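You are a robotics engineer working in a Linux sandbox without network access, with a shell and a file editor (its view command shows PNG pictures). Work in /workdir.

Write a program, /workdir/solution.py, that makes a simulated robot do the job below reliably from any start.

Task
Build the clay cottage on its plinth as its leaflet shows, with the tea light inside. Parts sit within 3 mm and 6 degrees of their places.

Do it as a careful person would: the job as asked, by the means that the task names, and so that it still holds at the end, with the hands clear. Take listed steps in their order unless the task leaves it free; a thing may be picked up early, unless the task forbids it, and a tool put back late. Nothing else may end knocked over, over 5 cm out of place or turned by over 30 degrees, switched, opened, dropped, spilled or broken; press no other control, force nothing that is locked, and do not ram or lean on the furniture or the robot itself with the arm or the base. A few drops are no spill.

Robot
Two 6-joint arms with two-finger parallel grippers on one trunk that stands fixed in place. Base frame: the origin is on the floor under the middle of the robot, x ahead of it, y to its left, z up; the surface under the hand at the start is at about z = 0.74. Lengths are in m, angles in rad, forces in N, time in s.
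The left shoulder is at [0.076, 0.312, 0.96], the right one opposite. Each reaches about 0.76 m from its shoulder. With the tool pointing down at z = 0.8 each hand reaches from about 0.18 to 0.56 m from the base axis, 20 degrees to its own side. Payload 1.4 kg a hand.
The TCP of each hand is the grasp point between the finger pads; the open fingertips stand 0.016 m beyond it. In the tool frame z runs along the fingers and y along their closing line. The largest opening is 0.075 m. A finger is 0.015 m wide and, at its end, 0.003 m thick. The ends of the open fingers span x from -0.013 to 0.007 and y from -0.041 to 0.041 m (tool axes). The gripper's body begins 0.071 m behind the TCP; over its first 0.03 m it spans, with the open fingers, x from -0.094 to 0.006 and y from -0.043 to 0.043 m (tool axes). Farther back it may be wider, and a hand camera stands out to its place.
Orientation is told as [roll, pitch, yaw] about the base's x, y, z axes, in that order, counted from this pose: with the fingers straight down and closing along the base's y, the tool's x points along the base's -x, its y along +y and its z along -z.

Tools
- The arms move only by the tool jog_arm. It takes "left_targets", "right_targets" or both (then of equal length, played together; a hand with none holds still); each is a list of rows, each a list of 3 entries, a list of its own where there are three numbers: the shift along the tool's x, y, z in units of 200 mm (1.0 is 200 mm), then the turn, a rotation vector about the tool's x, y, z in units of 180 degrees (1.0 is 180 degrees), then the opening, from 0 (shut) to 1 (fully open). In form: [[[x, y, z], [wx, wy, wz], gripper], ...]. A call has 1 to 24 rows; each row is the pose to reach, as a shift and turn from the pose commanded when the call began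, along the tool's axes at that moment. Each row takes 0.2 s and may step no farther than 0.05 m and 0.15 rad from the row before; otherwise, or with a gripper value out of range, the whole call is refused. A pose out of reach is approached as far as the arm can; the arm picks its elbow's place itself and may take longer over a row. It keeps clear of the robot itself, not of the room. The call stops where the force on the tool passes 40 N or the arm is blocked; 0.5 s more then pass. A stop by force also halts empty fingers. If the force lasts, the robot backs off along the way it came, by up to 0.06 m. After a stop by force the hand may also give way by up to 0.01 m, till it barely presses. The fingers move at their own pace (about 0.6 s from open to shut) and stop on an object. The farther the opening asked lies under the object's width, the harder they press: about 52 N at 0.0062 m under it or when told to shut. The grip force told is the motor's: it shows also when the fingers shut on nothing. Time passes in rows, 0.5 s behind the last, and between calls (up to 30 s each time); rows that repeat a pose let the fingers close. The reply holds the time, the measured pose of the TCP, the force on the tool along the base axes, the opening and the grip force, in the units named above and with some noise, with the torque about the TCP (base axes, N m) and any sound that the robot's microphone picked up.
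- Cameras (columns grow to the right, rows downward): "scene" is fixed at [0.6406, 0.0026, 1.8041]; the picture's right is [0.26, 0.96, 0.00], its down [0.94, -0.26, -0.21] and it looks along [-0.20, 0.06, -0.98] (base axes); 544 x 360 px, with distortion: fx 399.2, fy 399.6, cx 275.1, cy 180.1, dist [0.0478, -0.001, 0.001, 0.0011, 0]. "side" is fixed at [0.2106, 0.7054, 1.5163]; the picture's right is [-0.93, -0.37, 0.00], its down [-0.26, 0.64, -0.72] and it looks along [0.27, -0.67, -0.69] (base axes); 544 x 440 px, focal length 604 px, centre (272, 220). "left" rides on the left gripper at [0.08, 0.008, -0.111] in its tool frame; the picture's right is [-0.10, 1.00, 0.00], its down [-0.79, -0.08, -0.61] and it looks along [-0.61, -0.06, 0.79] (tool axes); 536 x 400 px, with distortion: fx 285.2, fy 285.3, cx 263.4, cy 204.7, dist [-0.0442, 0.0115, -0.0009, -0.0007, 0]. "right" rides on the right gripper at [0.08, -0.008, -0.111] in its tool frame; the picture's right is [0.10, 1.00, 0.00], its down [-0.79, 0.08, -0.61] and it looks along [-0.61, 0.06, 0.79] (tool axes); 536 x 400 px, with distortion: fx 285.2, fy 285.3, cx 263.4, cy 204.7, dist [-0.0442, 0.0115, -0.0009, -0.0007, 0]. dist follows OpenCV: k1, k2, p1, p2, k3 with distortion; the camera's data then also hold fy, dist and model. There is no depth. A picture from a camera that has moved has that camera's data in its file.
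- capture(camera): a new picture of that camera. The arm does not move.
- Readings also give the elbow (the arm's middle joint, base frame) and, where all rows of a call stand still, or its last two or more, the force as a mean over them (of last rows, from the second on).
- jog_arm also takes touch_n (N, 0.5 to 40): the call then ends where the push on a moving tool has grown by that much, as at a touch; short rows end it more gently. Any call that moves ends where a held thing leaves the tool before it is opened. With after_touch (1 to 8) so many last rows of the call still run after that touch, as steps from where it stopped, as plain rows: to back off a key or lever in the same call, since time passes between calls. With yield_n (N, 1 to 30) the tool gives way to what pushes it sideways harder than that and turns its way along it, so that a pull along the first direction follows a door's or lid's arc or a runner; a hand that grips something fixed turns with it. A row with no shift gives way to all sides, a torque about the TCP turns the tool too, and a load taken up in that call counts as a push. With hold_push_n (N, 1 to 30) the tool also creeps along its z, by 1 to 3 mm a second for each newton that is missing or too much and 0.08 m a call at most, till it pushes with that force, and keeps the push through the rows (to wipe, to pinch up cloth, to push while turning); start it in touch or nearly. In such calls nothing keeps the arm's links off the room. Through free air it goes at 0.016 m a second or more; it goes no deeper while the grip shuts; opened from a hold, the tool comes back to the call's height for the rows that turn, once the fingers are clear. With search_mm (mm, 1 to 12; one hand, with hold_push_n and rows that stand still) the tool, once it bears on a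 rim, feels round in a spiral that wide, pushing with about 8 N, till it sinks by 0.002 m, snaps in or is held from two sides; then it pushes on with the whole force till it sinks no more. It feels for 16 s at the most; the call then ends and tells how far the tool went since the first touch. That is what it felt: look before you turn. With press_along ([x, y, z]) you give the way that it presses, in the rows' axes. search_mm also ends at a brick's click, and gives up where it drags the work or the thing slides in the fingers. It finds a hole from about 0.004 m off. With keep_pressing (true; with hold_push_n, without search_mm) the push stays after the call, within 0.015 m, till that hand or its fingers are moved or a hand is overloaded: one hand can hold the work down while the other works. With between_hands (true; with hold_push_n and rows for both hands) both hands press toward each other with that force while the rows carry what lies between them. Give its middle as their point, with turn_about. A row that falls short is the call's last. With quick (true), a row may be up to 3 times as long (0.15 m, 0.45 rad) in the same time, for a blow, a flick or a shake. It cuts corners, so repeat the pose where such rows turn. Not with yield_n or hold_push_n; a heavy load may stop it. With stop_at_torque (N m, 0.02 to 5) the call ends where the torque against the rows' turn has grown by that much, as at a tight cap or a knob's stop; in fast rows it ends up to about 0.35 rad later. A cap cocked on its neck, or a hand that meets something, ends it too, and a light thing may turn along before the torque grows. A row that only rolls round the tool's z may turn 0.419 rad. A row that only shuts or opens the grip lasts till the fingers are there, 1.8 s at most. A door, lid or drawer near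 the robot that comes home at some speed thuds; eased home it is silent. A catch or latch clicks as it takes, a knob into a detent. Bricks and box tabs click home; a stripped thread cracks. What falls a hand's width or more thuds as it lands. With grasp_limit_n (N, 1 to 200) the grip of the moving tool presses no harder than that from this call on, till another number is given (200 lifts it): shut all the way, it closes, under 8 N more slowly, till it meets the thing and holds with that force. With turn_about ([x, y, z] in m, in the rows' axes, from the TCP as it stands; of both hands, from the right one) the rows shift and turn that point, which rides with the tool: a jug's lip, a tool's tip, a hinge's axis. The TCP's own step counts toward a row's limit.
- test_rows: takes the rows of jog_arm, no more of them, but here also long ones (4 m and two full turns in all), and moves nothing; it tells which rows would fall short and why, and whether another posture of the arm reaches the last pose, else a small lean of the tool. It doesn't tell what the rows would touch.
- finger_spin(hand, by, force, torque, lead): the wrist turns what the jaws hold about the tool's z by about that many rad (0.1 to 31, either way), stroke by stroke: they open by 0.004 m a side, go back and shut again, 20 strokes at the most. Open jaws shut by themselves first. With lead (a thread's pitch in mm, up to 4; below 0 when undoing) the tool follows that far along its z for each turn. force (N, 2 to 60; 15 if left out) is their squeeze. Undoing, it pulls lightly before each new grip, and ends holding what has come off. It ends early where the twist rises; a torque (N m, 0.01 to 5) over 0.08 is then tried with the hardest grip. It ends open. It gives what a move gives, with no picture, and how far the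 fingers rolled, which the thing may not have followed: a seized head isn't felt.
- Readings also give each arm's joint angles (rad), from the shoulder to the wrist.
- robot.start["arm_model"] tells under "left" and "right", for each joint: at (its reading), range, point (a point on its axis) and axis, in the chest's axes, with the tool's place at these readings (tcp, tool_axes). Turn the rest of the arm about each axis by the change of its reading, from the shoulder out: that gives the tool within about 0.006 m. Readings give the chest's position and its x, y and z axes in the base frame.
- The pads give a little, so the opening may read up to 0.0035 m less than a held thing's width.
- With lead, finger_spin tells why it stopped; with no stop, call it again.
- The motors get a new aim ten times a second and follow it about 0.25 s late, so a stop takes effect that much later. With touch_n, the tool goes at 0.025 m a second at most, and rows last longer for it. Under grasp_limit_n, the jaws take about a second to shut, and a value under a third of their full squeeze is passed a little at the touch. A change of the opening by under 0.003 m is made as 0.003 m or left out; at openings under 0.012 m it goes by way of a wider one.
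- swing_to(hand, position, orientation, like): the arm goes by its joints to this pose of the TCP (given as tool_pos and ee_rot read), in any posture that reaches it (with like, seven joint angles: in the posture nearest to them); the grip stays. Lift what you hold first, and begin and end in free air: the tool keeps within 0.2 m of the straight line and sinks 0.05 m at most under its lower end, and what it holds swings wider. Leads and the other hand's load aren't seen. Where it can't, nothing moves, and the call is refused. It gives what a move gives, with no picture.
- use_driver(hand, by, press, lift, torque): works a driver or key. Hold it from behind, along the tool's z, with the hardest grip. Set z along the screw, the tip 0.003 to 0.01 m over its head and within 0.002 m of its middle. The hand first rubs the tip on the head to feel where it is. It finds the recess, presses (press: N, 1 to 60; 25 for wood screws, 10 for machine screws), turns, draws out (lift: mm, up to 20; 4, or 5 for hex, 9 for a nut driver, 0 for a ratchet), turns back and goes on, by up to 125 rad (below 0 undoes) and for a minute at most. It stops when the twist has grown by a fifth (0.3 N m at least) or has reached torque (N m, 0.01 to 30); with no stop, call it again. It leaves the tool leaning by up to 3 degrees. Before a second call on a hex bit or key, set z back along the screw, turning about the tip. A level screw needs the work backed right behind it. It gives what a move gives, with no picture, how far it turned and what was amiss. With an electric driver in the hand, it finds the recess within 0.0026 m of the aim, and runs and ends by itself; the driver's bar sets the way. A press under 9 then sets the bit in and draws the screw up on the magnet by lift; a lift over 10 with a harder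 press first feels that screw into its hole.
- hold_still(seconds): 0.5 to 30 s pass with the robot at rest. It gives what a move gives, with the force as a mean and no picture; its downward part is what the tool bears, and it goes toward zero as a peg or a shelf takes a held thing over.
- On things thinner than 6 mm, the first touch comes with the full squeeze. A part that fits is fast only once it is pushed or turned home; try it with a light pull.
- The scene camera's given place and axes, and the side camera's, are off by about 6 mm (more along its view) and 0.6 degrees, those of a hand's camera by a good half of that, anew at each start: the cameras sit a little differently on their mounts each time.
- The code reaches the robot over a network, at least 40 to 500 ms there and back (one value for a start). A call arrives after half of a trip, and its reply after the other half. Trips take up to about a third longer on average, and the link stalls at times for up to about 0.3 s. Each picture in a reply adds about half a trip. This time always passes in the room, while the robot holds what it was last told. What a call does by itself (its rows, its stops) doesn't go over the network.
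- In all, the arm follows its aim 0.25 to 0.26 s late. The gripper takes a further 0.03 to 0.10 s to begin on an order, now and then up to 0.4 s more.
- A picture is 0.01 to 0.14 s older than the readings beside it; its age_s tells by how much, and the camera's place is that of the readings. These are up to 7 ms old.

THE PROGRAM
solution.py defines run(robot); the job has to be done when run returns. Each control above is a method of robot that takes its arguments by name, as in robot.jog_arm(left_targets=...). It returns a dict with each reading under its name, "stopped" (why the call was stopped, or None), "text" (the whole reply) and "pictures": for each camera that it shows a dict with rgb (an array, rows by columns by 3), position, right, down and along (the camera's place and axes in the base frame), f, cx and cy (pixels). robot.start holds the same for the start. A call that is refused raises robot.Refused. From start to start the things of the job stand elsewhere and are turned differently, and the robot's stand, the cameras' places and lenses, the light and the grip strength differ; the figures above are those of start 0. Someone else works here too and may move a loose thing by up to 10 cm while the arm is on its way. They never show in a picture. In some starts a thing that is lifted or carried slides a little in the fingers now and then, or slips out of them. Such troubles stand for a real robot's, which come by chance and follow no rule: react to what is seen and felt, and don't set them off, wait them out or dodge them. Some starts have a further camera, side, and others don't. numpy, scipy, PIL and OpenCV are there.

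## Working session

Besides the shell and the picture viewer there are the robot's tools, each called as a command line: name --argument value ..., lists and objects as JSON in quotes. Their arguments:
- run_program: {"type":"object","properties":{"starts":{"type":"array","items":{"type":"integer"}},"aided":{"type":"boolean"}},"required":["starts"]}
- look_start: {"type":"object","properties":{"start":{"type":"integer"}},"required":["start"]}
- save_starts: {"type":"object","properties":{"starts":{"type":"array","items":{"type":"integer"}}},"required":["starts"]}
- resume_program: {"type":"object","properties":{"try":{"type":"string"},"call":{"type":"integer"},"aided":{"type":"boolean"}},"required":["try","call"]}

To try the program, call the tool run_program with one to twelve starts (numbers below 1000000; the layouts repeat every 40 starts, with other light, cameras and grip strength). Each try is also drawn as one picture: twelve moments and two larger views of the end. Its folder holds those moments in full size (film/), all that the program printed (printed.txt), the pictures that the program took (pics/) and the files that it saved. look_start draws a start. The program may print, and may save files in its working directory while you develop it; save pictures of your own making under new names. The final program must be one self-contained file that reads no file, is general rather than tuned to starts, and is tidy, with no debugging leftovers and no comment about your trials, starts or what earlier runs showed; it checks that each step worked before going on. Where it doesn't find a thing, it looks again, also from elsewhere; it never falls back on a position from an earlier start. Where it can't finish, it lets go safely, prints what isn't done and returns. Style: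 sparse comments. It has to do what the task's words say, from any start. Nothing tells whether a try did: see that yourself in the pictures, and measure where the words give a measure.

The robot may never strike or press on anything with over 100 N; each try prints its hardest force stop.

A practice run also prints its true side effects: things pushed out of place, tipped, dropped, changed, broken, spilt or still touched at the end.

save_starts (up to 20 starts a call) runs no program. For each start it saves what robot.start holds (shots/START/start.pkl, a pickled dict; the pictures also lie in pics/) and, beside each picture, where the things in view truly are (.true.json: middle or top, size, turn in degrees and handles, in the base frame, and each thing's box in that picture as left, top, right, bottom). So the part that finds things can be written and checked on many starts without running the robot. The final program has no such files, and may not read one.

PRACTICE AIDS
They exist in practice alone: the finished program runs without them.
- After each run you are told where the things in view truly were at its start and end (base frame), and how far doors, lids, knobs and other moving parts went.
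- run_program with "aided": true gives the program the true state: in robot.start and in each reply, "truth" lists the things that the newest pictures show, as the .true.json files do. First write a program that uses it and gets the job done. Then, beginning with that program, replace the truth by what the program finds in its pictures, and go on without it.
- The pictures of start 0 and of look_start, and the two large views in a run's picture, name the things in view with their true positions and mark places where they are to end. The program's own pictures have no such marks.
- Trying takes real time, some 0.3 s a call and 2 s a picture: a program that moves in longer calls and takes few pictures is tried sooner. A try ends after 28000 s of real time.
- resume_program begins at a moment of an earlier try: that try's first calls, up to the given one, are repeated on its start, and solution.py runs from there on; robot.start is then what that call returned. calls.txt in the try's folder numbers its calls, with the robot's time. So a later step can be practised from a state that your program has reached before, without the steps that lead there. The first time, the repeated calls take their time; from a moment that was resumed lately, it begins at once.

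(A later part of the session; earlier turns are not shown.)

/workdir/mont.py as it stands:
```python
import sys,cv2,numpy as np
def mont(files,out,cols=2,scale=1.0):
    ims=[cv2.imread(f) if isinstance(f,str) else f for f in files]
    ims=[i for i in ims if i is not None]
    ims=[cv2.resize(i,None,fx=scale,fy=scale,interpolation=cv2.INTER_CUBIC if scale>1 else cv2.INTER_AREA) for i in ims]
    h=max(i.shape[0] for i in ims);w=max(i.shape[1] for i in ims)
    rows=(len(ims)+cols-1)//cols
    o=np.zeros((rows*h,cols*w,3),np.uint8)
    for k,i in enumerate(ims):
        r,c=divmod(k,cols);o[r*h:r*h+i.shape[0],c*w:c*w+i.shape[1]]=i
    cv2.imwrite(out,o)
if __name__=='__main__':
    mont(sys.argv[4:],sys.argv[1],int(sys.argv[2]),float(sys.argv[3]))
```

```bash
cd /workdir; cat src/i_job.py
```

```text
# ---------------------------------------------------------------- the job

HOVER, PECKS, TRIES = 0.003, 10, 9
GROUND = Block(None, np.eye(4))


def landmarks(model, T, below=np.inf):
    points = model.points[model.points[:, 2] < below]
    return app(T, points[::1 + len(points) // 16])


class Job:
    def __init__(self, robot):
        self.world = World(robot)
        self.hands, self.plinth = self.world.hands, self.world.plinth
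        self.parts = [self.world[name] for name in PARTS]
        self.slides = 0
        self.dragged = collections.defaultdict(lambda: np.zeros(6))

    def holder(self, part):
        return next((hand for hand in self.hands if hand.held is part), None)

    def riders(self, thing):
        return [part for part in self.parts if part.parent is thing]

    # ------------------------------------------------------------ finding

    def free_hands(self):
        return [hand for hand in self.hands if not hand.held]

    def look_at(self, points, focus, distance=0.24, steepness=50 * DEG, hands=None, **options):
        for _ in range(3):
            hand, T = viewpoint(self.world, hands or self.free_hands(), points, distance, steepness, **options)
            if hand and (norm(log(inv(hand.T) @ T)) < 1e-6 or hand.travel(T, FULL_OPENING)):
                return self.world.look(hand, focus)
            distance *= 1.15
        raise Trouble('no camera can be brought to see the place')

    def inspect(self, thing):
        """Whether a close look shows the thing where it is thought to be."""
        across = np.zeros(3)
        for _ in range(3):
            view = self.look_at(landmarks(thing.model, thing.T), [thing, thing.parent], 0.2 + thing.model.radius / 2, ignore=[thing], across=across)
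            if thing.kind == 'roof' and thing.parent is None:
                view.found[thing] = view.follow(thing, [(NUDGED,), (NUDGED, spot(0, 0, 0, 180))], 1, 0)
            if view.found[thing].good or view.found[thing].absent:
                return view.found[thing].good
            across = view.camera.T[:3, 2] * (2, 2, 0)
        return False

    def views_of_table(self):
        for hand in self.free_hands():
            hand.park()
        yield self.world.look()
        for x, y in itertools.product((0.38, 0.56), (0, 0.22, -0.22)):
            yield self.look_at(np.array([[x, y, TABLE + 0.03]]), [], 0.34, 65 * DEG)

    def locate(self, thing):
        """Makes sure where a thing is, searching the table if it isn't where it was."""
        if thing.known and self.inspect(thing):
            return
        if thing.parent:
            self.locate(thing.parent)
            if self.inspect(thing):
                return
        thing.lose()
        for view in self.views_of_table():
            if self.world.spot(view, thing) and self.inspect(thing):
                return
            thing.local = None
        raise Trouble(f'the {thing.kind} is nowhere to be seen')

    def get_bearings(self):
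        """Finds everything, and lets each arm learn its errors by seeing the plinth from several postures."""
        world = self.world
        for hand in self.hands:
            hand.park()
        world.survey()
        if not self.plinth.known:
            self.locate(self.plinth)
        for hand in self.hands:
            across = np.zeros(3)
            for distance, steepness in (0.32, 65), (0.26, 50), (0.24, 60):
                points = landmarks(self.plinth.model, self.plinth.T)
                view = self.look_at(points, [self.plinth], distance, steepness * DEG, [hand], ignore=[self.plinth], across=across)
                view.follow(hand.body, [(0 * STILL,)])
                across = view.camera.T[:3, 2] * (2, 2, 0)
            hand.park()
        for thing in world.things.values():
            if thing.parent is None and thing is not self.plinth:
                self.locate(thing)

    # ------------------------------------------------------------ planning

    def places(self, part):
        """The part's free places, each as the thing it rests on and the pose there."""
        if part.kind == 'chimney':
            return [(self.world['ridge'], inv(PLACES['ridge'][0]) @ PLACES['chimney'][0])]
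        twins = [other for other in self.parts if other.kind == part.kind and other is not part and other.known]
        return [(self.plinth, place) for place in PLACES[part.kind]
                if all(norm((self.plinth.T @ place - twin.T)[:3, 3]) > 0.012 for twin in twins)]

    def misplacement(self, part):
        """The distance and the angle from the nearest of the part's places."""
        errors = []
        for place, S in itertools.product(PLACES[part.kind], symmetry(part.kind)):
            E = inv(place @ S) @ part.local
            angle = np.arccos(min(E[2, 2], 1)) if part.kind in ROUND else norm(log(E)[3:])
            middle = part.model.middle * (0, 0, 1)
            errors.append((norm(app(E, middle) - middle), angle))
        return min(errors, key=lambda error: error[0] + 0.03 * error[1])

    def seated(self, part):
        return part.parent is self.plinth and np.all(np.less(self.misplacement(part), (2.6 * MM, 4.5 * DEG)))

    def holds(self, part):
        """A part in the hand has only the grasp that it is in."""
        hand = self.holder(part)
        return (inv(part.local)[None], np.array([hand.width]), np.zeros(1)) if hand else grasps(part.kind)

    def stand(self, part, T=None, gap=TAKE_GAP, stroke=STROKE):
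        bodies = [body for body in self.world.bodies() if body is not part]
        return Stand(part.kind, part.T if T is None else T, bodies, gap, stroke, self.holds(part))

    def takes(self, part):
        if self.holder(part):
            return np.array([[[0 if hand.held is part else np.inf]] for hand in self.hands])
        return self.stand(part).costs()

    def direct_plan(self, part, noise=0.0):
        takes, stroke = self.takes(part), max(STROKE, gates(part.kind)[0] + 0.012)
        plans = [best_plan(self.world, takes, self.stand(part, base.T @ place, LEAVE_GAP, stroke), base, noise) for base, place in self.places(part)]
        return min(plans, key=lambda plan: plan.cost)

    def clear_for(self, thing, T, margin, ignore=(), extra=()):
        """Whether a thing would stand on the table at that pose without touching anything."""
        group = [thing, *self.riders(thing)]
        crowd, sides = self.world.crowd([*group, *ignore], extra), ConvexHull(self.world.top).equations
        crowd.floor = 0
        overhang = (app(T, thing.model.verts)[:, :2] @ sides[:, :2].T + sides[:, 2]).max()
        return overhang < 0.01 and crowd.room([Block(body.model, T @ inv(thing.T) @ body.T) for body in group]) > margin - thing.model.fuzz

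    def relay_plan(self, part, reserved=()):
        """A move to a free spot on the table, best one from which the part can be taken to its place."""
        bodies = [body for body in self.world.bodies() if body is not part]
        leaves = np.min([Stand(part.kind, base.T @ place, bodies, LEAVE_GAP).costs().min(2) for base, place in self.places(part)], 0)
        leaves += grasps(part.kind)[2]
        rest = pose((0, 0, TABLE - part.model.verts[:, 2].min()))
        takes, holds = self.takes(part), self.holds(part)
        arriving, leaving = Stand(part.kind, rest, [], TAKE_GAP, holds=holds), Stand(part.kind, rest, [], TAKE_GAP)
        spots = []
        for x, y, yaw in self.world.rng.uniform((0.24, -0.34, -np.pi), (0.58, 0.34, np.pi), (400, 3)):
            move = pose((x, y, 0), rz(yaw))
            onward = min((leaving.costs(move).min(2) + leaves).min(), 2 * HOPELESS)
            spots.append(((takes.min(2) + arriving.costs(move).min(2) + arriving.base_costs).min() + onward + norm(part.T[:2, 3] - (x, y)), move @ rest))
        best = np.inf, None
        for cost, T in sorted(spots, key=cheapness):
            if cost < best[0] and self.clear_for(part, T, 0.03, extra=reserved):
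                plan = best_plan(self.world, takes, self.stand(part, T), GROUND)
                cost = plan.cost + min((Stand(part.kind, T, bodies, TAKE_GAP).costs().min(2) + leaves).min(), 2 * HOPELESS)
                best = min(best, (cost, plan), key=cheapness)
        if best[0] > 2 * HOPELESS and not (best[1] and (reserved or self.holder(part))):
            raise Trouble(f'no grasp brings the {part.kind} to its place')
        return best[1]

    def effort(self, part):
        """How hard the part is to bring to its place, as a function of how its board or the plinth is moved."""
        source = self.stand(part)
        bodies = [self.plinth] + [Block(MODELS[kind], self.plinth.T @ place) for kind, place in finished_before(part.name)]
        target = Stand(part.kind, self.plinth.T @ PLACES[part.kind][part.name.endswith('2')], bodies, LEAVE_GAP, max(STROKE, gates(part.kind)[0] + 0.012))
        takes, leaves = source.costs().min(2), target.costs().min(2)
        if part.parent is None:
            takes = takes.clip(max=2.5)
        elif np.isinf(takes.min()):
            takes = 1 + source.costs(pose(0.2 * (shoulder(np.sign(part.T[1, 3])) - part.T[:3, 3]) * (1, 1, 0))).min(2)

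        def cost(thing, move):
            total = takes + target.costs(move).min(2) if thing is self.plinth else source.costs(move).min(2) + leaves
            return min((total + source.base_costs).min(), 2 * HOPELESS)
        return cost

    def efforts(self, thing):
        """The costs of all parts that are still to come from a board or to the plinth, as a function of its pose."""
        parts = [part for part in self.parts if part.known and not self.seated(part) and not self.holder(part)]
        efforts = [self.effort(part) for part in parts if thing in (self.plinth, part.parent)]
        return lambda T: np.array([0] + [effort(thing, T @ inv(thing.T)) for effort in efforts])

    def bring_near(self, thing):
        """Slides the plinth or a board to where the arms manage its parts better, loose parts making way. Returns whether it did."""
        rng, efforts, is_plinth = self.world.rng, self.efforts(thing), thing is self.plinth
        now = efforts(thing.T)
        if now.max() < AWKWARD:
            return False
        loose = [part for part in self.riders(None) if part.known and self.takes(part).min() < AWKWARD]
        inward = np.r_[(0.36, 0 if is_plinth else 0.3 * np.sign(thing.T[1, 3])) - thing.T[:2, 3], 0, 0, 0, 0]
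        options = [(now.sum() + now.max() - 1.5, np.zeros(6), [], [])]
        for k in range(400):
            scatter = rng.normal(0, spread(45, 30 * is_plinth) * LEVEL)
            by = scatter + inward * rng.uniform(0, 1) if k < 280 else 0.3 * scatter + min(options, key=cheapness)[1]
            way = [Block(thing.model, moved(thing.T, by * share)) for share in (1, 0.75, 0.5, 0.25)]
            if all(self.clear_for(thing, block.T, margin, loose) for block, margin in zip(way, (0.014, 0.01, 0.007, 0.003))):
                costs, blocking = efforts(way[0].T), [part for part in loose if Crowd(way, 0).room([part]) < 0.02]
                trouble = (12 if is_plinth else 25) * norm(by[:3]) + 1.5 * abs(by[5]) + 3 * len(blocking)
                options.append((costs.sum() + costs.max() + trouble, by, way, blocking))
        for cost, by, way, blocking in sorted(options, key=cheapness)[:20]:
            if cost < options[0][0] and self.handle_for(thing, by):
                for part in blocking:
                    self.carry(part, self.relay_plan(part, way))
                return self.slide(thing, by)
        return False

    def put_back(self, board):
        """Slides a board back once its parts are in reach from there, at the latest before the last one leaves."""
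        dragged = self.dragged[board]
        if norm(dragged[:3]) > 0.038 or abs(dragged[5]) > 20 * DEG:
            by = -dragged * max(1 - 0.015 / norm(dragged[:3]), 0.5)
            if len(self.riders(board)) == 1 or self.efforts(board)(moved(board.T, by)).max() < AWKWARD:
                return self.clear_for(board, moved(board.T, by), 0.003) and self.slide(board, by)

    # ------------------------------------------------------------ handling

    def see(self, hand, thing):
        if not self.world.look(hand, [thing, thing.parent]).found[thing].good:
            raise Trouble(f'the {thing.kind} is not where it was')

    def approach(self, hand, thing, take, opening):
        """Comes down on a thing by eye, to a pose in its frame."""
        hand.reach(hand.over(thing.T @ take, STROKE), opening)
        self.see(hand, thing)
        for height in STROKE, 0.022:
            hand.go(raised(thing.T @ take, height))
            self.see(hand, thing)

    def grasp(self, part, plan, gap=TAKE_GAP):
        hand = plan.hand
        self.approach(hand, part, plan.take, plan.width + gap)
        for _ in range(3):
            hand.go(part.T @ plan.take, step=0.008)
            self.world.look(hand, [part])
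            if norm(log(inv(part.T @ plan.take) @ hand.T)[:3]) < 0.002:
                break
        hand.set_grip(0)
        if not -0.005 < hand.opening - plan.width < 0.003:
            self.release(hand, plan.width, part)
            raise Trouble(f'the fingers missed the {part.kind}')

    def release(self, hand, width, part):
        """Takes the strain off, opens as wide as there is room for, and leaves upwards."""
        crowd = Crowd([body for body in self.world.bodies() if body is not part and body.model.mats[0] not in (LAWN, WOOD)], 0)
        gaps = [gap for gap in (0.012, 0.016, 0.022) if part is not self.plinth
                and crowd.room([block for h in (0, 0.02) for block in hand_shape(raised(hand.T, h), width + gap)]) > 0.003]
        hand.go(hand.T, mend=0)
        hand.set_grip(width + max(gaps, default=LEAVE_GAP))
        hand.withdraw()

    def handle_for(self, thing, by):
        """How to hold a thing to slide it so: the plinth by its grooves while they are free, else by a part that stands in it."""
        move, options = moved(thing.T, by) @ inv(thing.T), []
        bare = thing is self.plinth and len(self.riders(thing)) < 2
        for handle in [thing] if bare else [part for part in self.riders(thing) if thing is not self.plinth or part.kind in PLATES]:
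            stand = self.stand(handle, gap=0.006 if bare else TAKE_GAP)
            total = stand.costs() + stand.costs(move) + stand.base_costs[:, None] + (0 if bare else 15 * norm(handle.local[:2, 3]) + (handle.kind in ROUND))
            h, g, k = np.unravel_index(total.argmin(), total.shape)
            options.append((Plan(total[h, g, k], self.hands[h], stand.widths[g], stand.turns[k] @ stand.G[g], None, None), handle, stand.gap))
        return min((option for option in options if np.isfinite(option[0].cost)), key=lambda option: option[0].cost, default=None)

    def slide(self, thing, by):
        """Drags the plinth or a board over the table. Returns whether a grasp allowed it."""
        if not (hold := self.handle_for(thing, by)):
            return False
        plan, handle, gap = hold
        hand = plan.hand
        self.grasp(handle, plan, gap)
        before, in_hand = thing.T, inv(hand.T) @ thing.T
        aim = goal = raised(moved(before, by) @ inv(in_hand), -0.001)
        try:
            for _ in range(4):
                hand.go(aim, step=0.008, mend=0)
                short = difference(goal, hand.T) * LEVEL
                if norm(short[:3]) < 0.004:
                    break
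                aim = moved(aim, short)
        finally:
            now = hand.T @ in_hand
            thing.put(None, pose((*now[:2, 3], before[2, 3]), rz(heading(now))), spread((3, 3, 0.5), (0.1, 0.1, 3)))
            self.dragged[thing] += difference(thing.T, before) * LEVEL
            self.release(hand, plan.width, handle)
        felt = thing.T
        self.locate(thing)
        self.dragged[thing] += difference(thing.T, felt) * LEVEL
        return True

    def fetch(self, part):
        """Draws a part that lies too far out nearer, with the shut fingertips pressed on its top. Returns whether it could."""
        corners = app(part.T, part.model.verts[part.model.solids[0]])
        points = corners.mean(0) + 0.7 * (corners - corners.mean(0))
        points[:, 2] = corners[:, 2].max()
        others, itself, options = self.world.crowd([part]), Crowd([part]), []
        for hand, point, swerve, pitch, length in itertools.product(self.hands, points, (0, -0.5, 0.5), (52, 42), (0.09, 0.05)):
            azimuth = np.arctan2(*(point - shoulder(hand.s))[1::-1])
            shift = rz(azimuth + swerve) @ (-length, 0, 0)
            way = [tool_pose(point + share * shift, azimuth, (pitch - 15 * share) * DEG) @ spot(-6, 0, -14.3) for share in (0, 0.5, 1)]
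            cost = strain(hand.s, way[0], STROKE) + abs(swerve) - 20 * length + 20 * norm(np.cross(point - corners.mean(0), shift / length))
            if np.isfinite(cost) and itself.room(hand_shape(raised(way[0], 0.003), 0)) > 0.002 and self.clear_for(part, shifted(part.T, shift), 0.012):
                if others.room([block for T in way for block in hand_shape(T, 0)]) > 0.005:
                    options.append((cost, hand, [inv(part.T) @ T for T in way], shift))
        if not options:
            return False
        _, hand, way, shift = min(options, key=cheapness)
        self.approach(hand, part, way[0], 0)
        hand.go(raised(part.T @ way[0], 0.006))
        hand.go(*[raised(part.T @ T, -0.005) for T in way], step=0.005)
        part.put(None, shifted(part.T, shift), spread((8, 8, 0.5), (0.1, 0.1, 10)))
        hand.withdraw()
        self.locate(part)
        return True

    def station(self, part, plan):
        """Sets the other hand to watch the part's foot where it is to go, clear of the arm that carries it."""
        hand, leave = plan.hand, plan.base.T @ plan.leave
        busy = [block for T in (leave, part.T) for height in (0, STROKE)
                for block in arm_shape(hand.s, solve_joints(hand.s, raised(T @ plan.take, height))[0], plan.width + TAKE_GAP)]
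        across = (leave @ plan.take @ hand.camera.local)[:3, 2] * (1.5, 1.5, 0)
        try:
            view = self.look_at(landmarks(part.model, raised(leave, 0.008), 0.025), [self.plinth, plan.base], 0.24, 30 * DEG,
                                [self.world.other(hand)], ignore=[part], busy=busy, across=across)
        except Trouble:
            return
        if view.found[plan.base].absent:
            raise Trouble(f'the {plan.base.kind} is not where it was')

    def pick(self, part, plan):
        hand = plan.hand
        self.grasp(part, plan)
        offset = log(inv(hand.T) @ part.T @ plan.take) * (1, 0, 1, 0, 1, 0)
        part.put(hand.tool, exp(offset) @ inv(plan.take), spread((1, 0.3, 1), (0.6, 1.5, 0.6)))
        hand.held, hand.width = part, plan.width
        hand.withdraw()
        self.world.look(hand)

    def place(self, part, plan):
        """Lowers the held part to a pose on a base, trying anew wherever it catches, and lets go."""
        world, hand, base = self.world, plan.hand, plan.base
        stops = [0.0] if base is GROUND else gates(part.kind)
        upslope = pose((-0.0025 if part.kind == 'roof' and base is not GROUND else 0, 0, 0))

        def goal(height, aside=upslope):
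            return base.T @ plan.leave @ aside @ pose((0, 0, height)) @ inv(part.local)

        def watch(*focus):
            views = [world.look(h, [self.plinth, *focus]) for h in (world.other(hand), hand)]
            if all(view.found[base].absent for view in views):
                raise Trouble(f'the {base.kind} is not where it was')
            return views

        def height():
            return (inv(base.T @ plan.leave) @ part.T)[2, 3]

        hand.reach(hand.over(goal(stops[0]), 0.02))
        if not any(watch(base)[0].found[thing].good for thing in (base, part)):
            self.station(part, plan)
        hand.go(goal(stops[0] + 0.015))
        watch()
        for stop in stops:
            for peck in range(PECKS):
                aside = upslope @ exp(world.rng.normal(0, spread(0.6, 0.4) * LEVEL) * (peck > 2))
                hand.go(goal(stop + HOVER, aside), step=0.008, mend=0.6 * LEVEL if peck else 0.5)
                watch()
                depth = stop - 0.012 if stop > 0.02 else -0.004
                hand.go(goal(depth, aside), goal(depth, aside @ inv(upslope @ upslope)), step=0.003, mend=0 if peck else 0.5)
                watch()
                if height() < max(stop - 0.005, 0.0025):
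                    break
            else:
                hand.go(goal(stops[0] + 0.02), step=0.008, mend=0)
                raise Trouble(f'the {part.kind} does not go into its place')
        part.hand_to(None if base is GROUND else self.plinth, spread(0.7, 1))
        hand.held = None
        self.release(hand, hand.width, part)
        if not any(view.found[part].good for view in watch(part)):
            self.locate(part)

    def carry(self, part, plan):
        self.station(part, plan)
        if not self.holder(part):
            self.pick(part, plan)
        self.place(part, plan)

    # ------------------------------------------------------------ the whole

    def advance(self, part, noise):
        """Takes the next step that brings a part to its place."""
        if len(self.riders(self.plinth)) < 2 and not self.holder(part) and self.slides < 3 and self.bring_near(self.plinth):
            self.slides += 1
            return
        board = next((self.world[name] for name in STORE if part.parent is self.world[name]), None)
        if board and self.put_back(board):
            return
        plan = self.direct_plan(part, noise)
        if board and plan.cost > AWKWARD + noise and self.bring_near(board):
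            return
        if plan.cost > HOPELESS + noise:
            if np.isinf(self.takes(part).min()) and self.fetch(part):
                return
            if not self.holder(part) and part.parent and self.bring_near(self.plinth):
                return
            plan = self.relay_plan(part)
        self.carry(part, plan)

    def next_part(self):
        """A part in the hand, or else the nearest of the first step that isn't finished."""
        for parts in [[hand.held for hand in self.hands if hand.held]] + [[self.world[name] for name in step] for step in STEPS]:
            parts = [part for part in parts if not self.seated(part)]
            if parts:
                return min(parts, key=lambda part: part.T[0, 3] if part.known else 0)

    def recover(self, part):
        for hand in self.hands:
            if self.world.crowd([hand.held]).room(hand_shape(hand.T, hand.opening)) < 0.02:
                hand.withdraw()
        self.locate(self.plinth)
        if not self.holder(part):
            self.locate(part)

    def build(self):
        self.get_bearings()
        tries, troubles = collections.Counter(), collections.Counter()
        troubled = False
        while (part := self.next_part()) and tries[part] < TRIES:
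            tries[part] += 1
            try:
                if troubled or not part.known:
                    self.recover(part)
                troubled = False
                if not self.seated(part):
                    self.advance(part, 0.4 * troubles[part])
            except Trouble as trouble:
                print('Trouble:', trouble)
                troubles[part] += 1
                troubled = True
        for hand in self.hands:
            hand.park()


def run(robot):
    job = Job(robot)
    job.build()
```

```bash
cd /workdir; cat dev_live.py step.py replay.py summ.py
```

```text
import pickle,time,traceback
np.set_printoptions(precision=1,suppress=True,linewidth=250)
_F=[None];_S=[];_N=[3];_T=[0];_TR=[None];_J=[None]
def say(*a):
    if _F[0] is None: _F[0]=open('log.txt','w')
    print('%4.0f'%_T[0],*a,file=_F[0],flush=True)
def mmdeg(T): return '[%s]'%' '.join('%.1f'%v for v in log(T)*[1e3,1e3,1e3,57.3,57.3,57.3])
SHORT={'slotted board':'SB','peg board':'PB','plinth':'PL','tea light':'tea','doorway gable':'gD','window gable':'gW','wall 1':'w1','wall 2':'w2','roof 1':'r1','roof 2':'r2','round tree':'rnd','chimney':'chi','poplar':'pop','fence':'fen','ridge':'rid'}
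def sn(b): return SHORT.get(b.name,b.name)
def near_place(w,p):
    pl=[w.plinth.T@a@S for a in PLACES[p.kind] for S in symmetry(p.kind)]
    E=min((inv(T)@p.T for T in pl),key=lambda E:norm(log(E)*[30,30,10,1,1,1]))
    return E
class _R:
    def __init__(s,r): s.r=r;s.start=r.start;s.Refused=r.Refused
    def capture(s,**k):
        r=s.r.capture(**k);_N[0]+=1;_TR[0]=r.get('truth');return r
    def __getattr__(s,n):
        def f(**k):
            try: r=getattr(s.r,n)(**k)
            except s.Refused as e: say('REFUSED',str(e)[:200]);raise
            _T[0]=r.get('t',_T[0]);s.last=r
            if r.get('stopped') or any(x in r['text'] for x in('reach','sound','heard','thud','click','crack')): say('TEXT',r.get('stopped'),[l for l in r['text'].splitlines() if not l.startswith(('left_','right_','chest','t:'))])
            return r
        return f
def _state(w):
    nm=lambda o:None if o is None else o.name if isinstance(o,Frame) else 'tool%d'%o.s
    return dict(P=np.float32(w.filter.P),frames={o.name+str(k):(nm(o.parent),o.local) for k,o in enumerate(w.filter.owners) if isinstance(o,Frame)},
      tools=[{k:v for k,v in vars(h.tool).items() if k!='filter'} for h in w.hands],hands=[(h.opening,nm(h.held),getattr(h.camera,'cloth',None)) for h in w.hands],top=w.top)
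_look=World.look
def look(w,hand=None,focus=()):
    st=_state(w);t0=time.process_time();before={b:(b.parent,b.local) for b in w.things.values() if b.known};v=_look(w,hand,focus)
    _S.append(dict(n=_N[0],side=hand.side if hand else 'scene',before=st,after={k:x for k,x in _state(w).items() if k!='P'},truth=_TR[0],focus=[getattr(b,'name',None) for b in focus]))
    j=_J[0];focus=[b for b in v.found if b is j.focus or b is j.focus.parent or b is w.plinth or (not v.found[b].good and v.found[b].edges>=100)]
    out=['%s:%d/%.2f/%.2f'%(sn(b),v.found[b].edges,v.found[b].fit,v.found[b].fill) for b in focus]
    for b,(par,loc) in before.items():
        d=log(inv(loc)@b.local)
        if norm(d[:3])>0.0015 or norm(d[3:])>0.035: out.append('MOVED %s%s'%(sn(b),mmdeg(inv(loc)@b.local)))
    p=j.focus;e=''
    if p.known and p.name in PARTS and w.plinth.known and norm(near_place(w,p)[:3,3])<0.1: e='at'+mmdeg(near_place(w,p))
    elif p.known and j.plan and not j.plan.hand.held and hand is j.plan.hand: e='to'+mmdeg(inv(p.T@j.plan.take)@hand.T)
    f='lag%s'%(difference(hand.read_pose(),hand.order)[:3]*1e3) if j.plan and hand is j.plan.hand else ''
    say('  #%d'%_N[0],hand.side[0].upper() if hand else 'S',e,f,*out)
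    return v
World.look=look
def _wrap(name,before=None,after=None):
    g=getattr(Job,name)
    def h(j,*a,**k):
        if before: before(j,*a)
        try: r=g(j,*a,**k)
        except Trouble as t:
            if not hasattr(t,'said'): t.said=1;say('TROUBLE in',name,t)
            raise
        if after: after(j,r,*a)
        return r
    setattr(Job,name,h)
def _pit(T): return round(np.arcsin(-T[2,0])*57.3)
def _grasp(j,p,plan,*a):
    j.focus,j.plan=p,plan;say('GRASP',p.name,plan.hand.side,'cost %.1f pitch %d'%(plan.cost,_pit(p.T@plan.take)),(p.T[:3,3]*1e3).round(),'take',(plan.take[:3,3]*1e3).round())
def _loc(j,t): j.focus,j.plan=t,None;say('LOCATE',t.name,t.known)
_wrap('grasp',_grasp,lambda j,r,p,plan,*a:say('  gripped %.1f of %.1f'%(plan.hand.opening*1e3,plan.width*1e3)))
_wrap('locate',_loc,lambda j,r,t:say('  found',t.name,(t.T[:3,3]*1e3).round(),round(heading(t.T)*57.3)))
_wrap('place',lambda j,p,plan:(setattr(j,'focus',p),setattr(j,'plan',plan),say('PLACE',p.name,'in hand',mmdeg(plan.take@p.local),'pitch',_pit(plan.base.T@plan.leave@plan.take))),lambda j,r,p,plan:say('DONE',p.name,mmdeg(near_place(j.world,p)),j.seated(p)))
_wrap('slide',lambda j,t,by:say('SLIDE',t.name,(t.T[:2,3]*1e3).round(),round(heading(t.T)*57.3),'by',(by[:2]*1e3).round(),round(by[5]*57.3)))
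_wrap('fetch',lambda j,p:(setattr(j,'focus',p),say('FETCH',p.name,(p.T[:3,3]*1e3).round())))
_wrap('station',lambda j,p,plan:(setattr(j,'focus',p),setattr(j,'plan',None)))
_wrap('relay_plan',lambda j,p,*a:say('RELAY',p.name))
_wrap('release',lambda j,*a:say('  release'))
_wrap('advance');_wrap('recover')
_init=Job.__init__
def init(j,robot): _init(j,robot);_J[0]=j;j.focus,j.plan=j.plinth,None
Job.__init__=init
_run=run
def run(robot):
    t0=time.time()
    try: _run(_R(robot))
    except Exception: say(traceback.format_exc());print(traceback.format_exc()[-300:])
    j=_J[0];say('END real %.0f cpu %.0f'%(time.time()-t0,time.process_time()),[p.name for p in j.parts if not j.seated(p)])
    pickle.dump(_S,open('log.pkl','wb'))
exec(open('/workdir/replay.py').read())
def step(run,n):
    j,h,e=load(run,n,'before');w=j.world;q0=h.tool.reading.copy();v=w.view(h);print('dq',(h.tool.reading-q0)*1e3,'age',w.robot.pic.get('age_s'))
    im=overlay(v,2)
    focus=[w[x] for x in e['focus'] if x];held=[x.held for x in w.hands]
    for t in sorted(filter(v.pixels,w.things.values()),key=lambda t:(t in held,-v.pixels(t))):
        T0=h.camera.T;L=t.local;m=v.follow(t,w.strays(t) if t in focus or t in held else [(STILL,)])
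        print('%14s'%t.name,m.edges,'%.2f %.2f'%(m.fit,m.fill),'cam',(log(inv(T0)@h.camera.T)*[1e3,1e3,1e3,57,57,57]).round(1),'local',(log(inv(L)@t.local)*[1e3,1e3,1e3,57,57,57]).round(1))
    return im,overlay(v,2)
if __name__=='__main__':
    mont(step(glob.glob('/workdir/runs/'+sys.argv[1])[0].split('/')[-1],int(sys.argv[2])),'/tmp/a.png',2,0.8)
exec(open('/workdir/dev2.py').read())
for f in ['src/h_plan.py','src/i_job.py']: exec(compile(open('/workdir/'+f).read(),f,'exec'))
class Rep(Still):
    def capture(s,camera): return {'pictures':{camera:s.pic}}
_logs={}
def picfile(run,n):
    fs=sorted(glob.glob(f'/workdir/runs/{run}/pics/*.png'),key=lambda f:(int(f.split('/')[-1].split('_')[0]),f))
    return fs[n-4+len([f for f in fs if '/000_' in f])]
def load(run,n,when='before'):
    """world as it was at picture n of a run; returns job, hand"""
    if run not in _logs: _logs[run]=pickle.load(open(f'/workdir/runs/{run}/log.pkl','rb'))
    e=[x for x in _logs[run] if x['n']==n][0];r=Rep(0);r.pic=loadpic(picfile(run,n))
    r.start['pictures']['scene']=loadpic(f'/workdir/runs/{run}/pics/000_scene.png')
    j=Job(r);w=j.world;st=e[when];w.filter.P=np.float64(e['before']['P']);w.top=st['top']
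    tools={'tool%d'%h.s:h.tool for h in w.hands}
    for k,o in enumerate(w.filter.owners):
        if isinstance(o,Frame):
            p,l=st['frames'][o.name+str(k)];o.local=l;o.parent=None if p is None else tools.get(p) or w[p]
    for h,t,(op,held,cl) in zip(w.hands,st['tools'],st['hands']):
        vars(h.tool).update(t);h.opening=op;h.body.model=gripper_at(round(op*1e4));h.held=w[held] if held else None
        if cl is not None: h.camera.cloth=cl
    return j,{h.side:h for h in w.hands}.get(e['side']),e
def wire(v,blocks,im,scale=2,col=(0,255,255),flip=True):
    if flip: im=im[::-1,::-1].copy()
    for b in blocks:
        V=app(inv(v.camera.T)@b.T,b.model.verts);uv=v.lens.bend(v.lens.pixel(V))
        for a,c in {tuple(x) for x in b.model.ends}:
            if min(V[a,2],V[c,2])>0.03: cv2.line(im,tuple(np.int32((uv[a]+.5)*scale)),tuple(np.int32((uv[c]+.5)*scale)),col,1,cv2.LINE_AA)
    return im[::-1,::-1].copy() if flip else im
import sys,re,glob
for d in sorted(glob.glob('/workdir/runs/%s*'%sys.argv[1])):
    out=[];first=None;last=0
    for l in open(d+'/log.txt'):
        w=l.split()
        if len(w)<2: continue
        m=re.search(r'#(\d+)',l)
        if m: last=int(m.group(1))
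        if w[1]=='PLACE': first=last
        elif w[1]=='DONE': out.append('%s:%d%s'%(w[2][:4],(last-first-6)//4,'' if w[-1]=='True' else '~'))
        elif w[1]=='TROUBLE': out.append('[#%d %s]'%(last,' '.join(w[4:])[4:34]))
        elif w[1] in('SLIDE','FETCH','RELAY','HANDOVER','REFUSED'): out.append(w[1]+'#%d'%last)
        elif w[1]=='TEXT' and w[2]!='None': out.append('STOP#%d'%last)
        elif w[1]=='END': out.append(l.strip())
        elif 'Traceback' in l: out.append('CRASH')
    print(d.split('/')[-1],' '.join(out))
```

View /tmp/a.png

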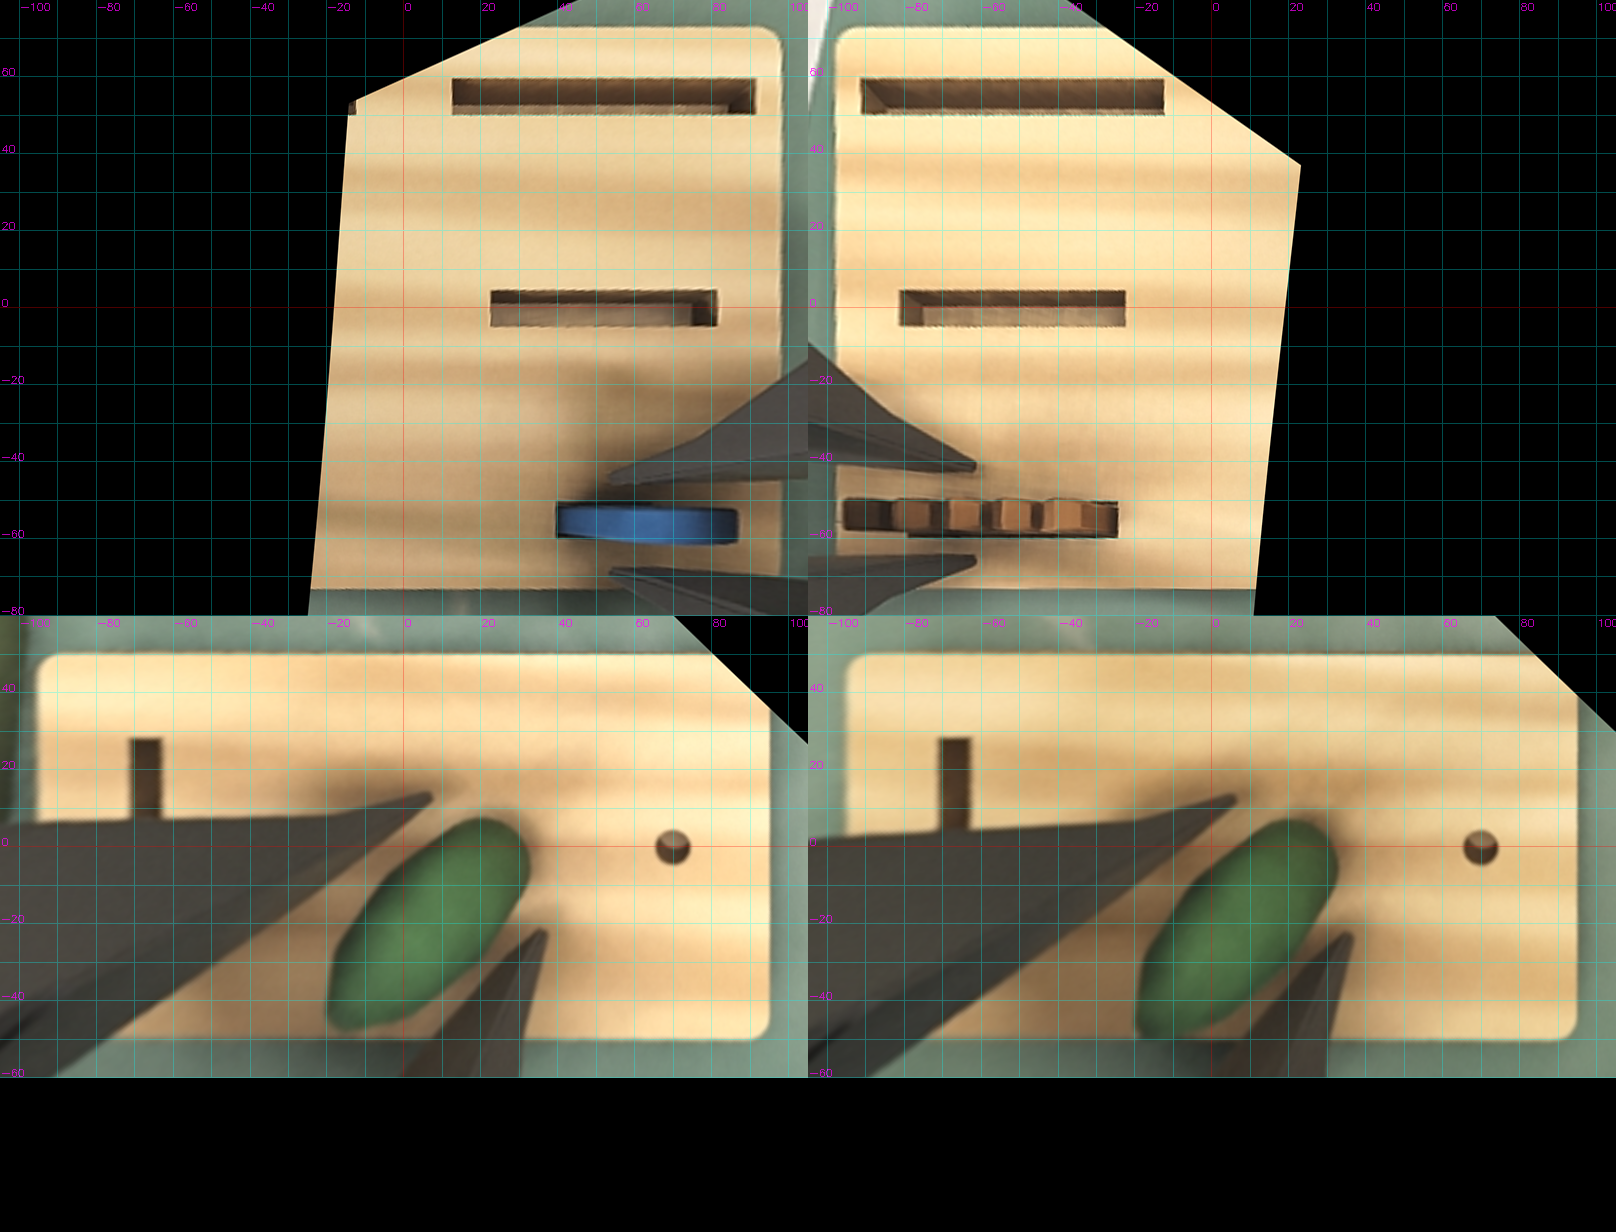

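```bash
cd /workdir; cat dev2.py rv.py pv.py oracle.py; ls runs; ls start0/pics
```

```text
import pickle,json,glob,time,sys
from mont import mont
from lay import truth
for f in ['src/a_base.py','src/b_geo.py','src/c_kit.py']: exec(compile(open('/workdir/'+f).read(),f,'exec'))
np.set_printoptions(precision=3,suppress=True,linewidth=190)
TN={'cottage plinth':'plinth','battery tea light':'tea light','side wall':'wall','clay fence':'fence','clay door':'door','roof half':'roof','roof ridge':'ridge','poplar tree':'poplar'}
def tpose(t):
    n=TN.get(t['name'],t['name']);z={'plinth':0.754,'slotted board':0.7545,'peg board':0.7545}.get(n,t['foot_top_z'][0])
    return n,pose((*t['centre'][:2],z),rz(t['yaw']*DEG))
def titems(s): return [tpose(t) for v in truth(s%40).values() for t in v if TN.get(t['name'],t['name']) in MODELS]
def campose(p):
    u,_,v=np.linalg.svd(np.c_[p['right'],p['down'],p['along']]);return pose(p['position'],u@v)
def loadpic(f):
    p=json.load(open(f[:-4]+'.json'));p['rgb']=cv2.imread(f)[...,::-1].copy();return p
def runpics(d): return [(f.split('_')[-1][:-4],loadpic(f)) for f in sorted(glob.glob(d+'/pics/*.png'))[4:]]
def start(s): return pickle.load(open(f'/workdir/shots/{s}/start.pkl','rb'))
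MATN='DARK LAWN WHITE WOOD TILE BLUE BROWN FIR LIME STONE FLAME CREAM CLOTH'.split()
for f in ['src/d_world.py','src/e_view.py']: exec(compile(open('/workdir/'+f).read(),f,'exec'))
def overlay(v,scale=2,flip=True,only=None):
    v.render();im=cv2.resize(np.uint8(v.image[...,::-1]),None,fx=scale,fy=scale,interpolation=cv2.INTER_CUBIC)
    for b,T in zip(v.shown,v.drawn):
        if only and b not in only: continue
        i,n,mat,be,co,wo=v.outline(b)
        if not len(i): continue
        uv=v.lens.pixel(app(T,b.model.points[i]));o,w=v.crossings(uv,n,3,mat,be,co);ok=((w>0.15)&(np.abs(o)<1.1)).any(1)
        for u,k in zip(v.lens.bend(uv),ok): cv2.circle(im,tuple(np.int32(((u+0.5)*scale-0.5)*16)),13,(255,0,255) if k else (0,0,255),-1,cv2.LINE_AA,4) if not k else cv2.circle(im,tuple(np.int32(((u+0.5)*scale-0.5)*16)),10,(255,80,0),-1,cv2.LINE_AA,4)
    return im[::-1,::-1].copy() if flip else im
def fmt(found): return ' '.join('%s:%d/%.2f/%.2f'%(b.name[:7],m.edges,m.fit,m.fill) for b,m in found.items() if m.edges>=12)
def rect(pic,T,x0,x1,y0,y1,res=0.1,step=5):
    lens=Lens(pic);X,Y=np.meshgrid(np.arange(x0,x1,res),np.arange(y1,y0,-res));P=app(T,np.stack([X,Y,0*X],-1)*MM)
    uv=lens.bend(lens.pixel(P)).astype(np.float32);im=cv2.remap(pic['rgb'][...,::-1].copy(),uv[...,0],uv[...,1],cv2.INTER_CUBIC)
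    g=im.copy()
    for x in range(int(np.ceil(x0/step))*step,int(x1),step):
        c=int((x-x0)/res);cv2.line(g,(c,0),(c,9999),(255,255,0) if x else (0,0,255),1)
        if x%(2*step)==0: cv2.putText(im,str(x),(c+1,10),0,0.35,(255,0,255))
    for y in range(int(np.ceil(y0/step))*step,int(y1),step):
        c=int((y1-y)/res);cv2.line(g,(0,c),(9999,c),(255,255,0) if y else (0,0,255),1)
        if y%(2*step)==0: cv2.putText(im,str(y),(1,c-1),0,0.35,(255,0,255))
    return cv2.addWeighted(im,0.7,g,0.3,0)
def facing(T):
    e=inv(T)[:3,3];return T@pose(R=rz(np.arctan2(e[1],e[0])+np.pi/2)@rx(np.pi/2))
for f in ['src/f_scene.py','src/g_hand.py']: exec(compile(open('/workdir/'+f).read(),f,'exec'))
class Still:
    Refused=KeyError
    def __init__(s,n): s.start=start(n)
    def capture(s,camera): return {'pictures':{camera:s.start['pictures'][camera]}}
# rv.py RUN out when n1 n2 ... : overlays of the believed state (before/after) on pictures, cropped round the focus part
exec(open('/workdir/replay.py').read())
def ov(run,n,when,name=None,half=90,scale=3):
    j,h,e=load(run,n,when);w=j.world;v=w.view(h);im=overlay(v,scale,flip=False)
    if name:
        b=w[name];c=v.lens.bend(v.lens.pixel(app(inv(v.camera.T)@b.T,b.model.middle)))
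        x,y=np.clip(c,half,(v.lens.w-half,v.lens.h-half)).astype(int)*scale;im=im[y-half*scale:y+half*scale,x-half*scale:x+half*scale]
    im=im[::-1,::-1].copy() if h else im.copy()
    cv2.putText(im,'#%d %s'%(n,when),(4,16),0,0.55,(0,0,255),2);return im
if __name__=='__main__':
    run=glob.glob('/workdir/runs/'+sys.argv[1])[0].split('/')[-1]
    ims=[ov(run,int(n),sys.argv[3],sys.argv[4] if sys.argv[4]!='-' else None,scale=3 if sys.argv[4]!='-' else 2) for n in sys.argv[5:]]
    mont(ims,sys.argv[2],3 if sys.argv[4]!='-' else 2)
# pv.py RUN out cols scale n1 n2 ... : montage of pictures (hand pictures turned upright)
import sys,glob,cv2
from mont import mont
run=glob.glob('/workdir/runs/'+sys.argv[1])[0]
fs=sorted(glob.glob(run+'/pics/*.png'),key=lambda f:(int(f.split('/')[-1].split('_')[0]),f));off=0 if len(glob.glob(run+'/pics/000_*.png'))==4 else 1
ims=[]
for n in sys.argv[5:]:
    f=fs[int(n)-off];im=cv2.imread(f)
    if 'left' in f or 'right' in f: im=im[::-1,::-1].copy()
    cv2.putText(im,'#'+n+f.split('_')[-1][0],(4,16),0,0.55,(0,0,255),2);ims.append(im)
mont(ims,sys.argv[2],int(sys.argv[3]),float(sys.argv[4]))
# planning-only dry run: perfect arms, no pictures after the survey
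import os;os.environ['OMP_NUM_THREADS']=os.environ['OPENBLAS_NUM_THREADS']='1'
exec(open('dev2.py').read())
for f in ['src/h_plan.py','src/i_job.py']: exec(compile(open('/workdir/'+f).read(),f,'exec'))
cv2.setNumThreads(1)
import traceback
class Dry(Still):
    def __init__(s,n): super().__init__(n);s.t=0;s.looks=0;s.calls=0
def send(h,orders,grips=None,**o):
    r=h.robot;r.calls+=1;r.t+=0.2*len(orders)+0.9
    q,room=solve_joints(h.s,np.array(orders))
    if room.min()<-0.15: LOG.append('!unreach %.2f'%room.min())
    h.order=orders[-1];h.tool.read(q[-1]);h.grip=(grips or [h.grip])[-1];h.opening=h.grip if h.grip>0 else getattr(h,'expect',0);h.body.model=gripper_at(round(h.opening*1e4));return True
Hand.send=send
class FV:
    def __init__(s,c): s.camera=c;s.found=collections.defaultdict(lambda:Match(100,1,500,1))
    def follow(s,*a): return Match(100,1,500,1)
def look(w,hand=None,focus=()): w.robot.looks+=1;return FV(hand.camera if hand else w.overhead)
World.look=look
_survey=World.survey
def survey(w):
    q=[h.tool.reading for h in w.hands]
    for h in w.hands: h.tool.read(np.delete(w.robot.start[h.side+'_joint angles'],2))
    _survey(w)
    for h,a in zip(w.hands,q): h.tool.read(a)
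    seen=set();it=titems(w.robot.n)
    for k,T in it:
        if k in('plinth','slotted board','peg board','tea light','roof'):
            n=k if k!='roof' else 'roof 2' if 'roof 1' in seen else 'roof 1';seen.add(n);w[n].put(None,T,STILL)
    for b,sl in STORE.items():
        if b not in seen:
            for k,T in it:
                if k in sl: w[b].put(None,T@inv(sl[k]),STILL)
    w.clutter=[c for c in w.clutter if all(norm((app(c.T,c.model.middle)-w[n].T[:3,3])[:2])>0.09 for n in w.things if w[n].known)]
World.survey=survey
def wrap(name,f):
    g=getattr(Job,name)
    def h(j,*a,**k):
        f(j,*a);return g(j,*a,**k)
    setattr(Job,name,h)
def pit(T): return round(np.arcsin(-T[2,0])*57.3)
def lg(j,part,plan,*a):
    plan.hand.expect=plan.width-0.001
    LOG.append('%s:%s%.1f/%d%s'%(part.name[:3]+part.name[-1],plan.hand.side[0].upper(),plan.cost,pit(part.T@plan.take),'' if plan.leave is None or pit(plan.base.T@plan.leave@plan.take)==pit(part.T@plan.take) else '>%d'%pit(plan.base.T@plan.leave@plan.take)))
wrap('grasp',lg)
wrap('slide',lambda j,t,by:LOG.append('SLIDE %s %s %d'%(t.name[:4],(by[:2]*1e3).round().astype(int).tolist(),by[5]*57.3)))
wrap('fetch',lambda j,p:LOG.append('FETCH'))
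wrap('relay_plan',lambda j,p,*a:LOG.append('RELAY'))
_vp=viewpoint
def viewpoint(w,hands,points,*a,**k):
    h,T=_vp(w,hands,points,*a,**k)
    if 'busy' in k:
        d=(T@h.camera.local)[:3,3]-points.mean(0) if h else None
        if not h or norm(d)>0.42: LOG.append('(w%d,%d)'%(norm(d)*100,np.arcsin(d[2]/norm(d))*57.3) if h else '(NOWATCH)')
    return h,T
_print=print
def print(*a,**k):
    if a[0]=='Trouble:': LOG.append('!!'+str(a[1]))
    else: _print(*a,**k)
def release(j,hand,*a,_r=Job.release):
    for p in j.parts:
        if p.parent is j.plinth: p.local=min((pl@S for pl in PLACES[p.kind] for S in symmetry(p.kind)),key=lambda T:norm(log(inv(T)@p.local)*[30,30,30,1,1,1]))
        elif p.parent is None and p.known: p.local[2,3]=TABLE
    _r(j,hand,*a)
Job.release=release
if __name__=='__main__':
  for n in eval(sys.argv[1]):
    LOG=[];t0=time.time();r=Dry(n);r.n=n;j=Job(r)
    try: j.build();res='OK' if all(map(j.seated,j.parts)) else 'UNSEATED'
    except Trouble as e: res='FAIL '+str(e)
    except Exception: res=traceback.format_exc()
    print(n,res,'cpu %.0f sim %.0f looks %d calls %d'%(time.time()-t0,r.t,r.looks,r.calls),' '.join(LOG),flush=True)
002_start1
004_start0
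005_start0
006_start38
007_start38
008_start38
009_start38
010_start38
011_start38
011_start78
012_start0
012_start12
012_start38
013_start12
013_start2
013_start28
013_start38
013_start39
013_start4
014_start0
014_start2
014_start4
000_left.json
000_left.png
000_right.json
000_right.png
000_scene.json
000_scene.png
000_side.json
000_side.png
```

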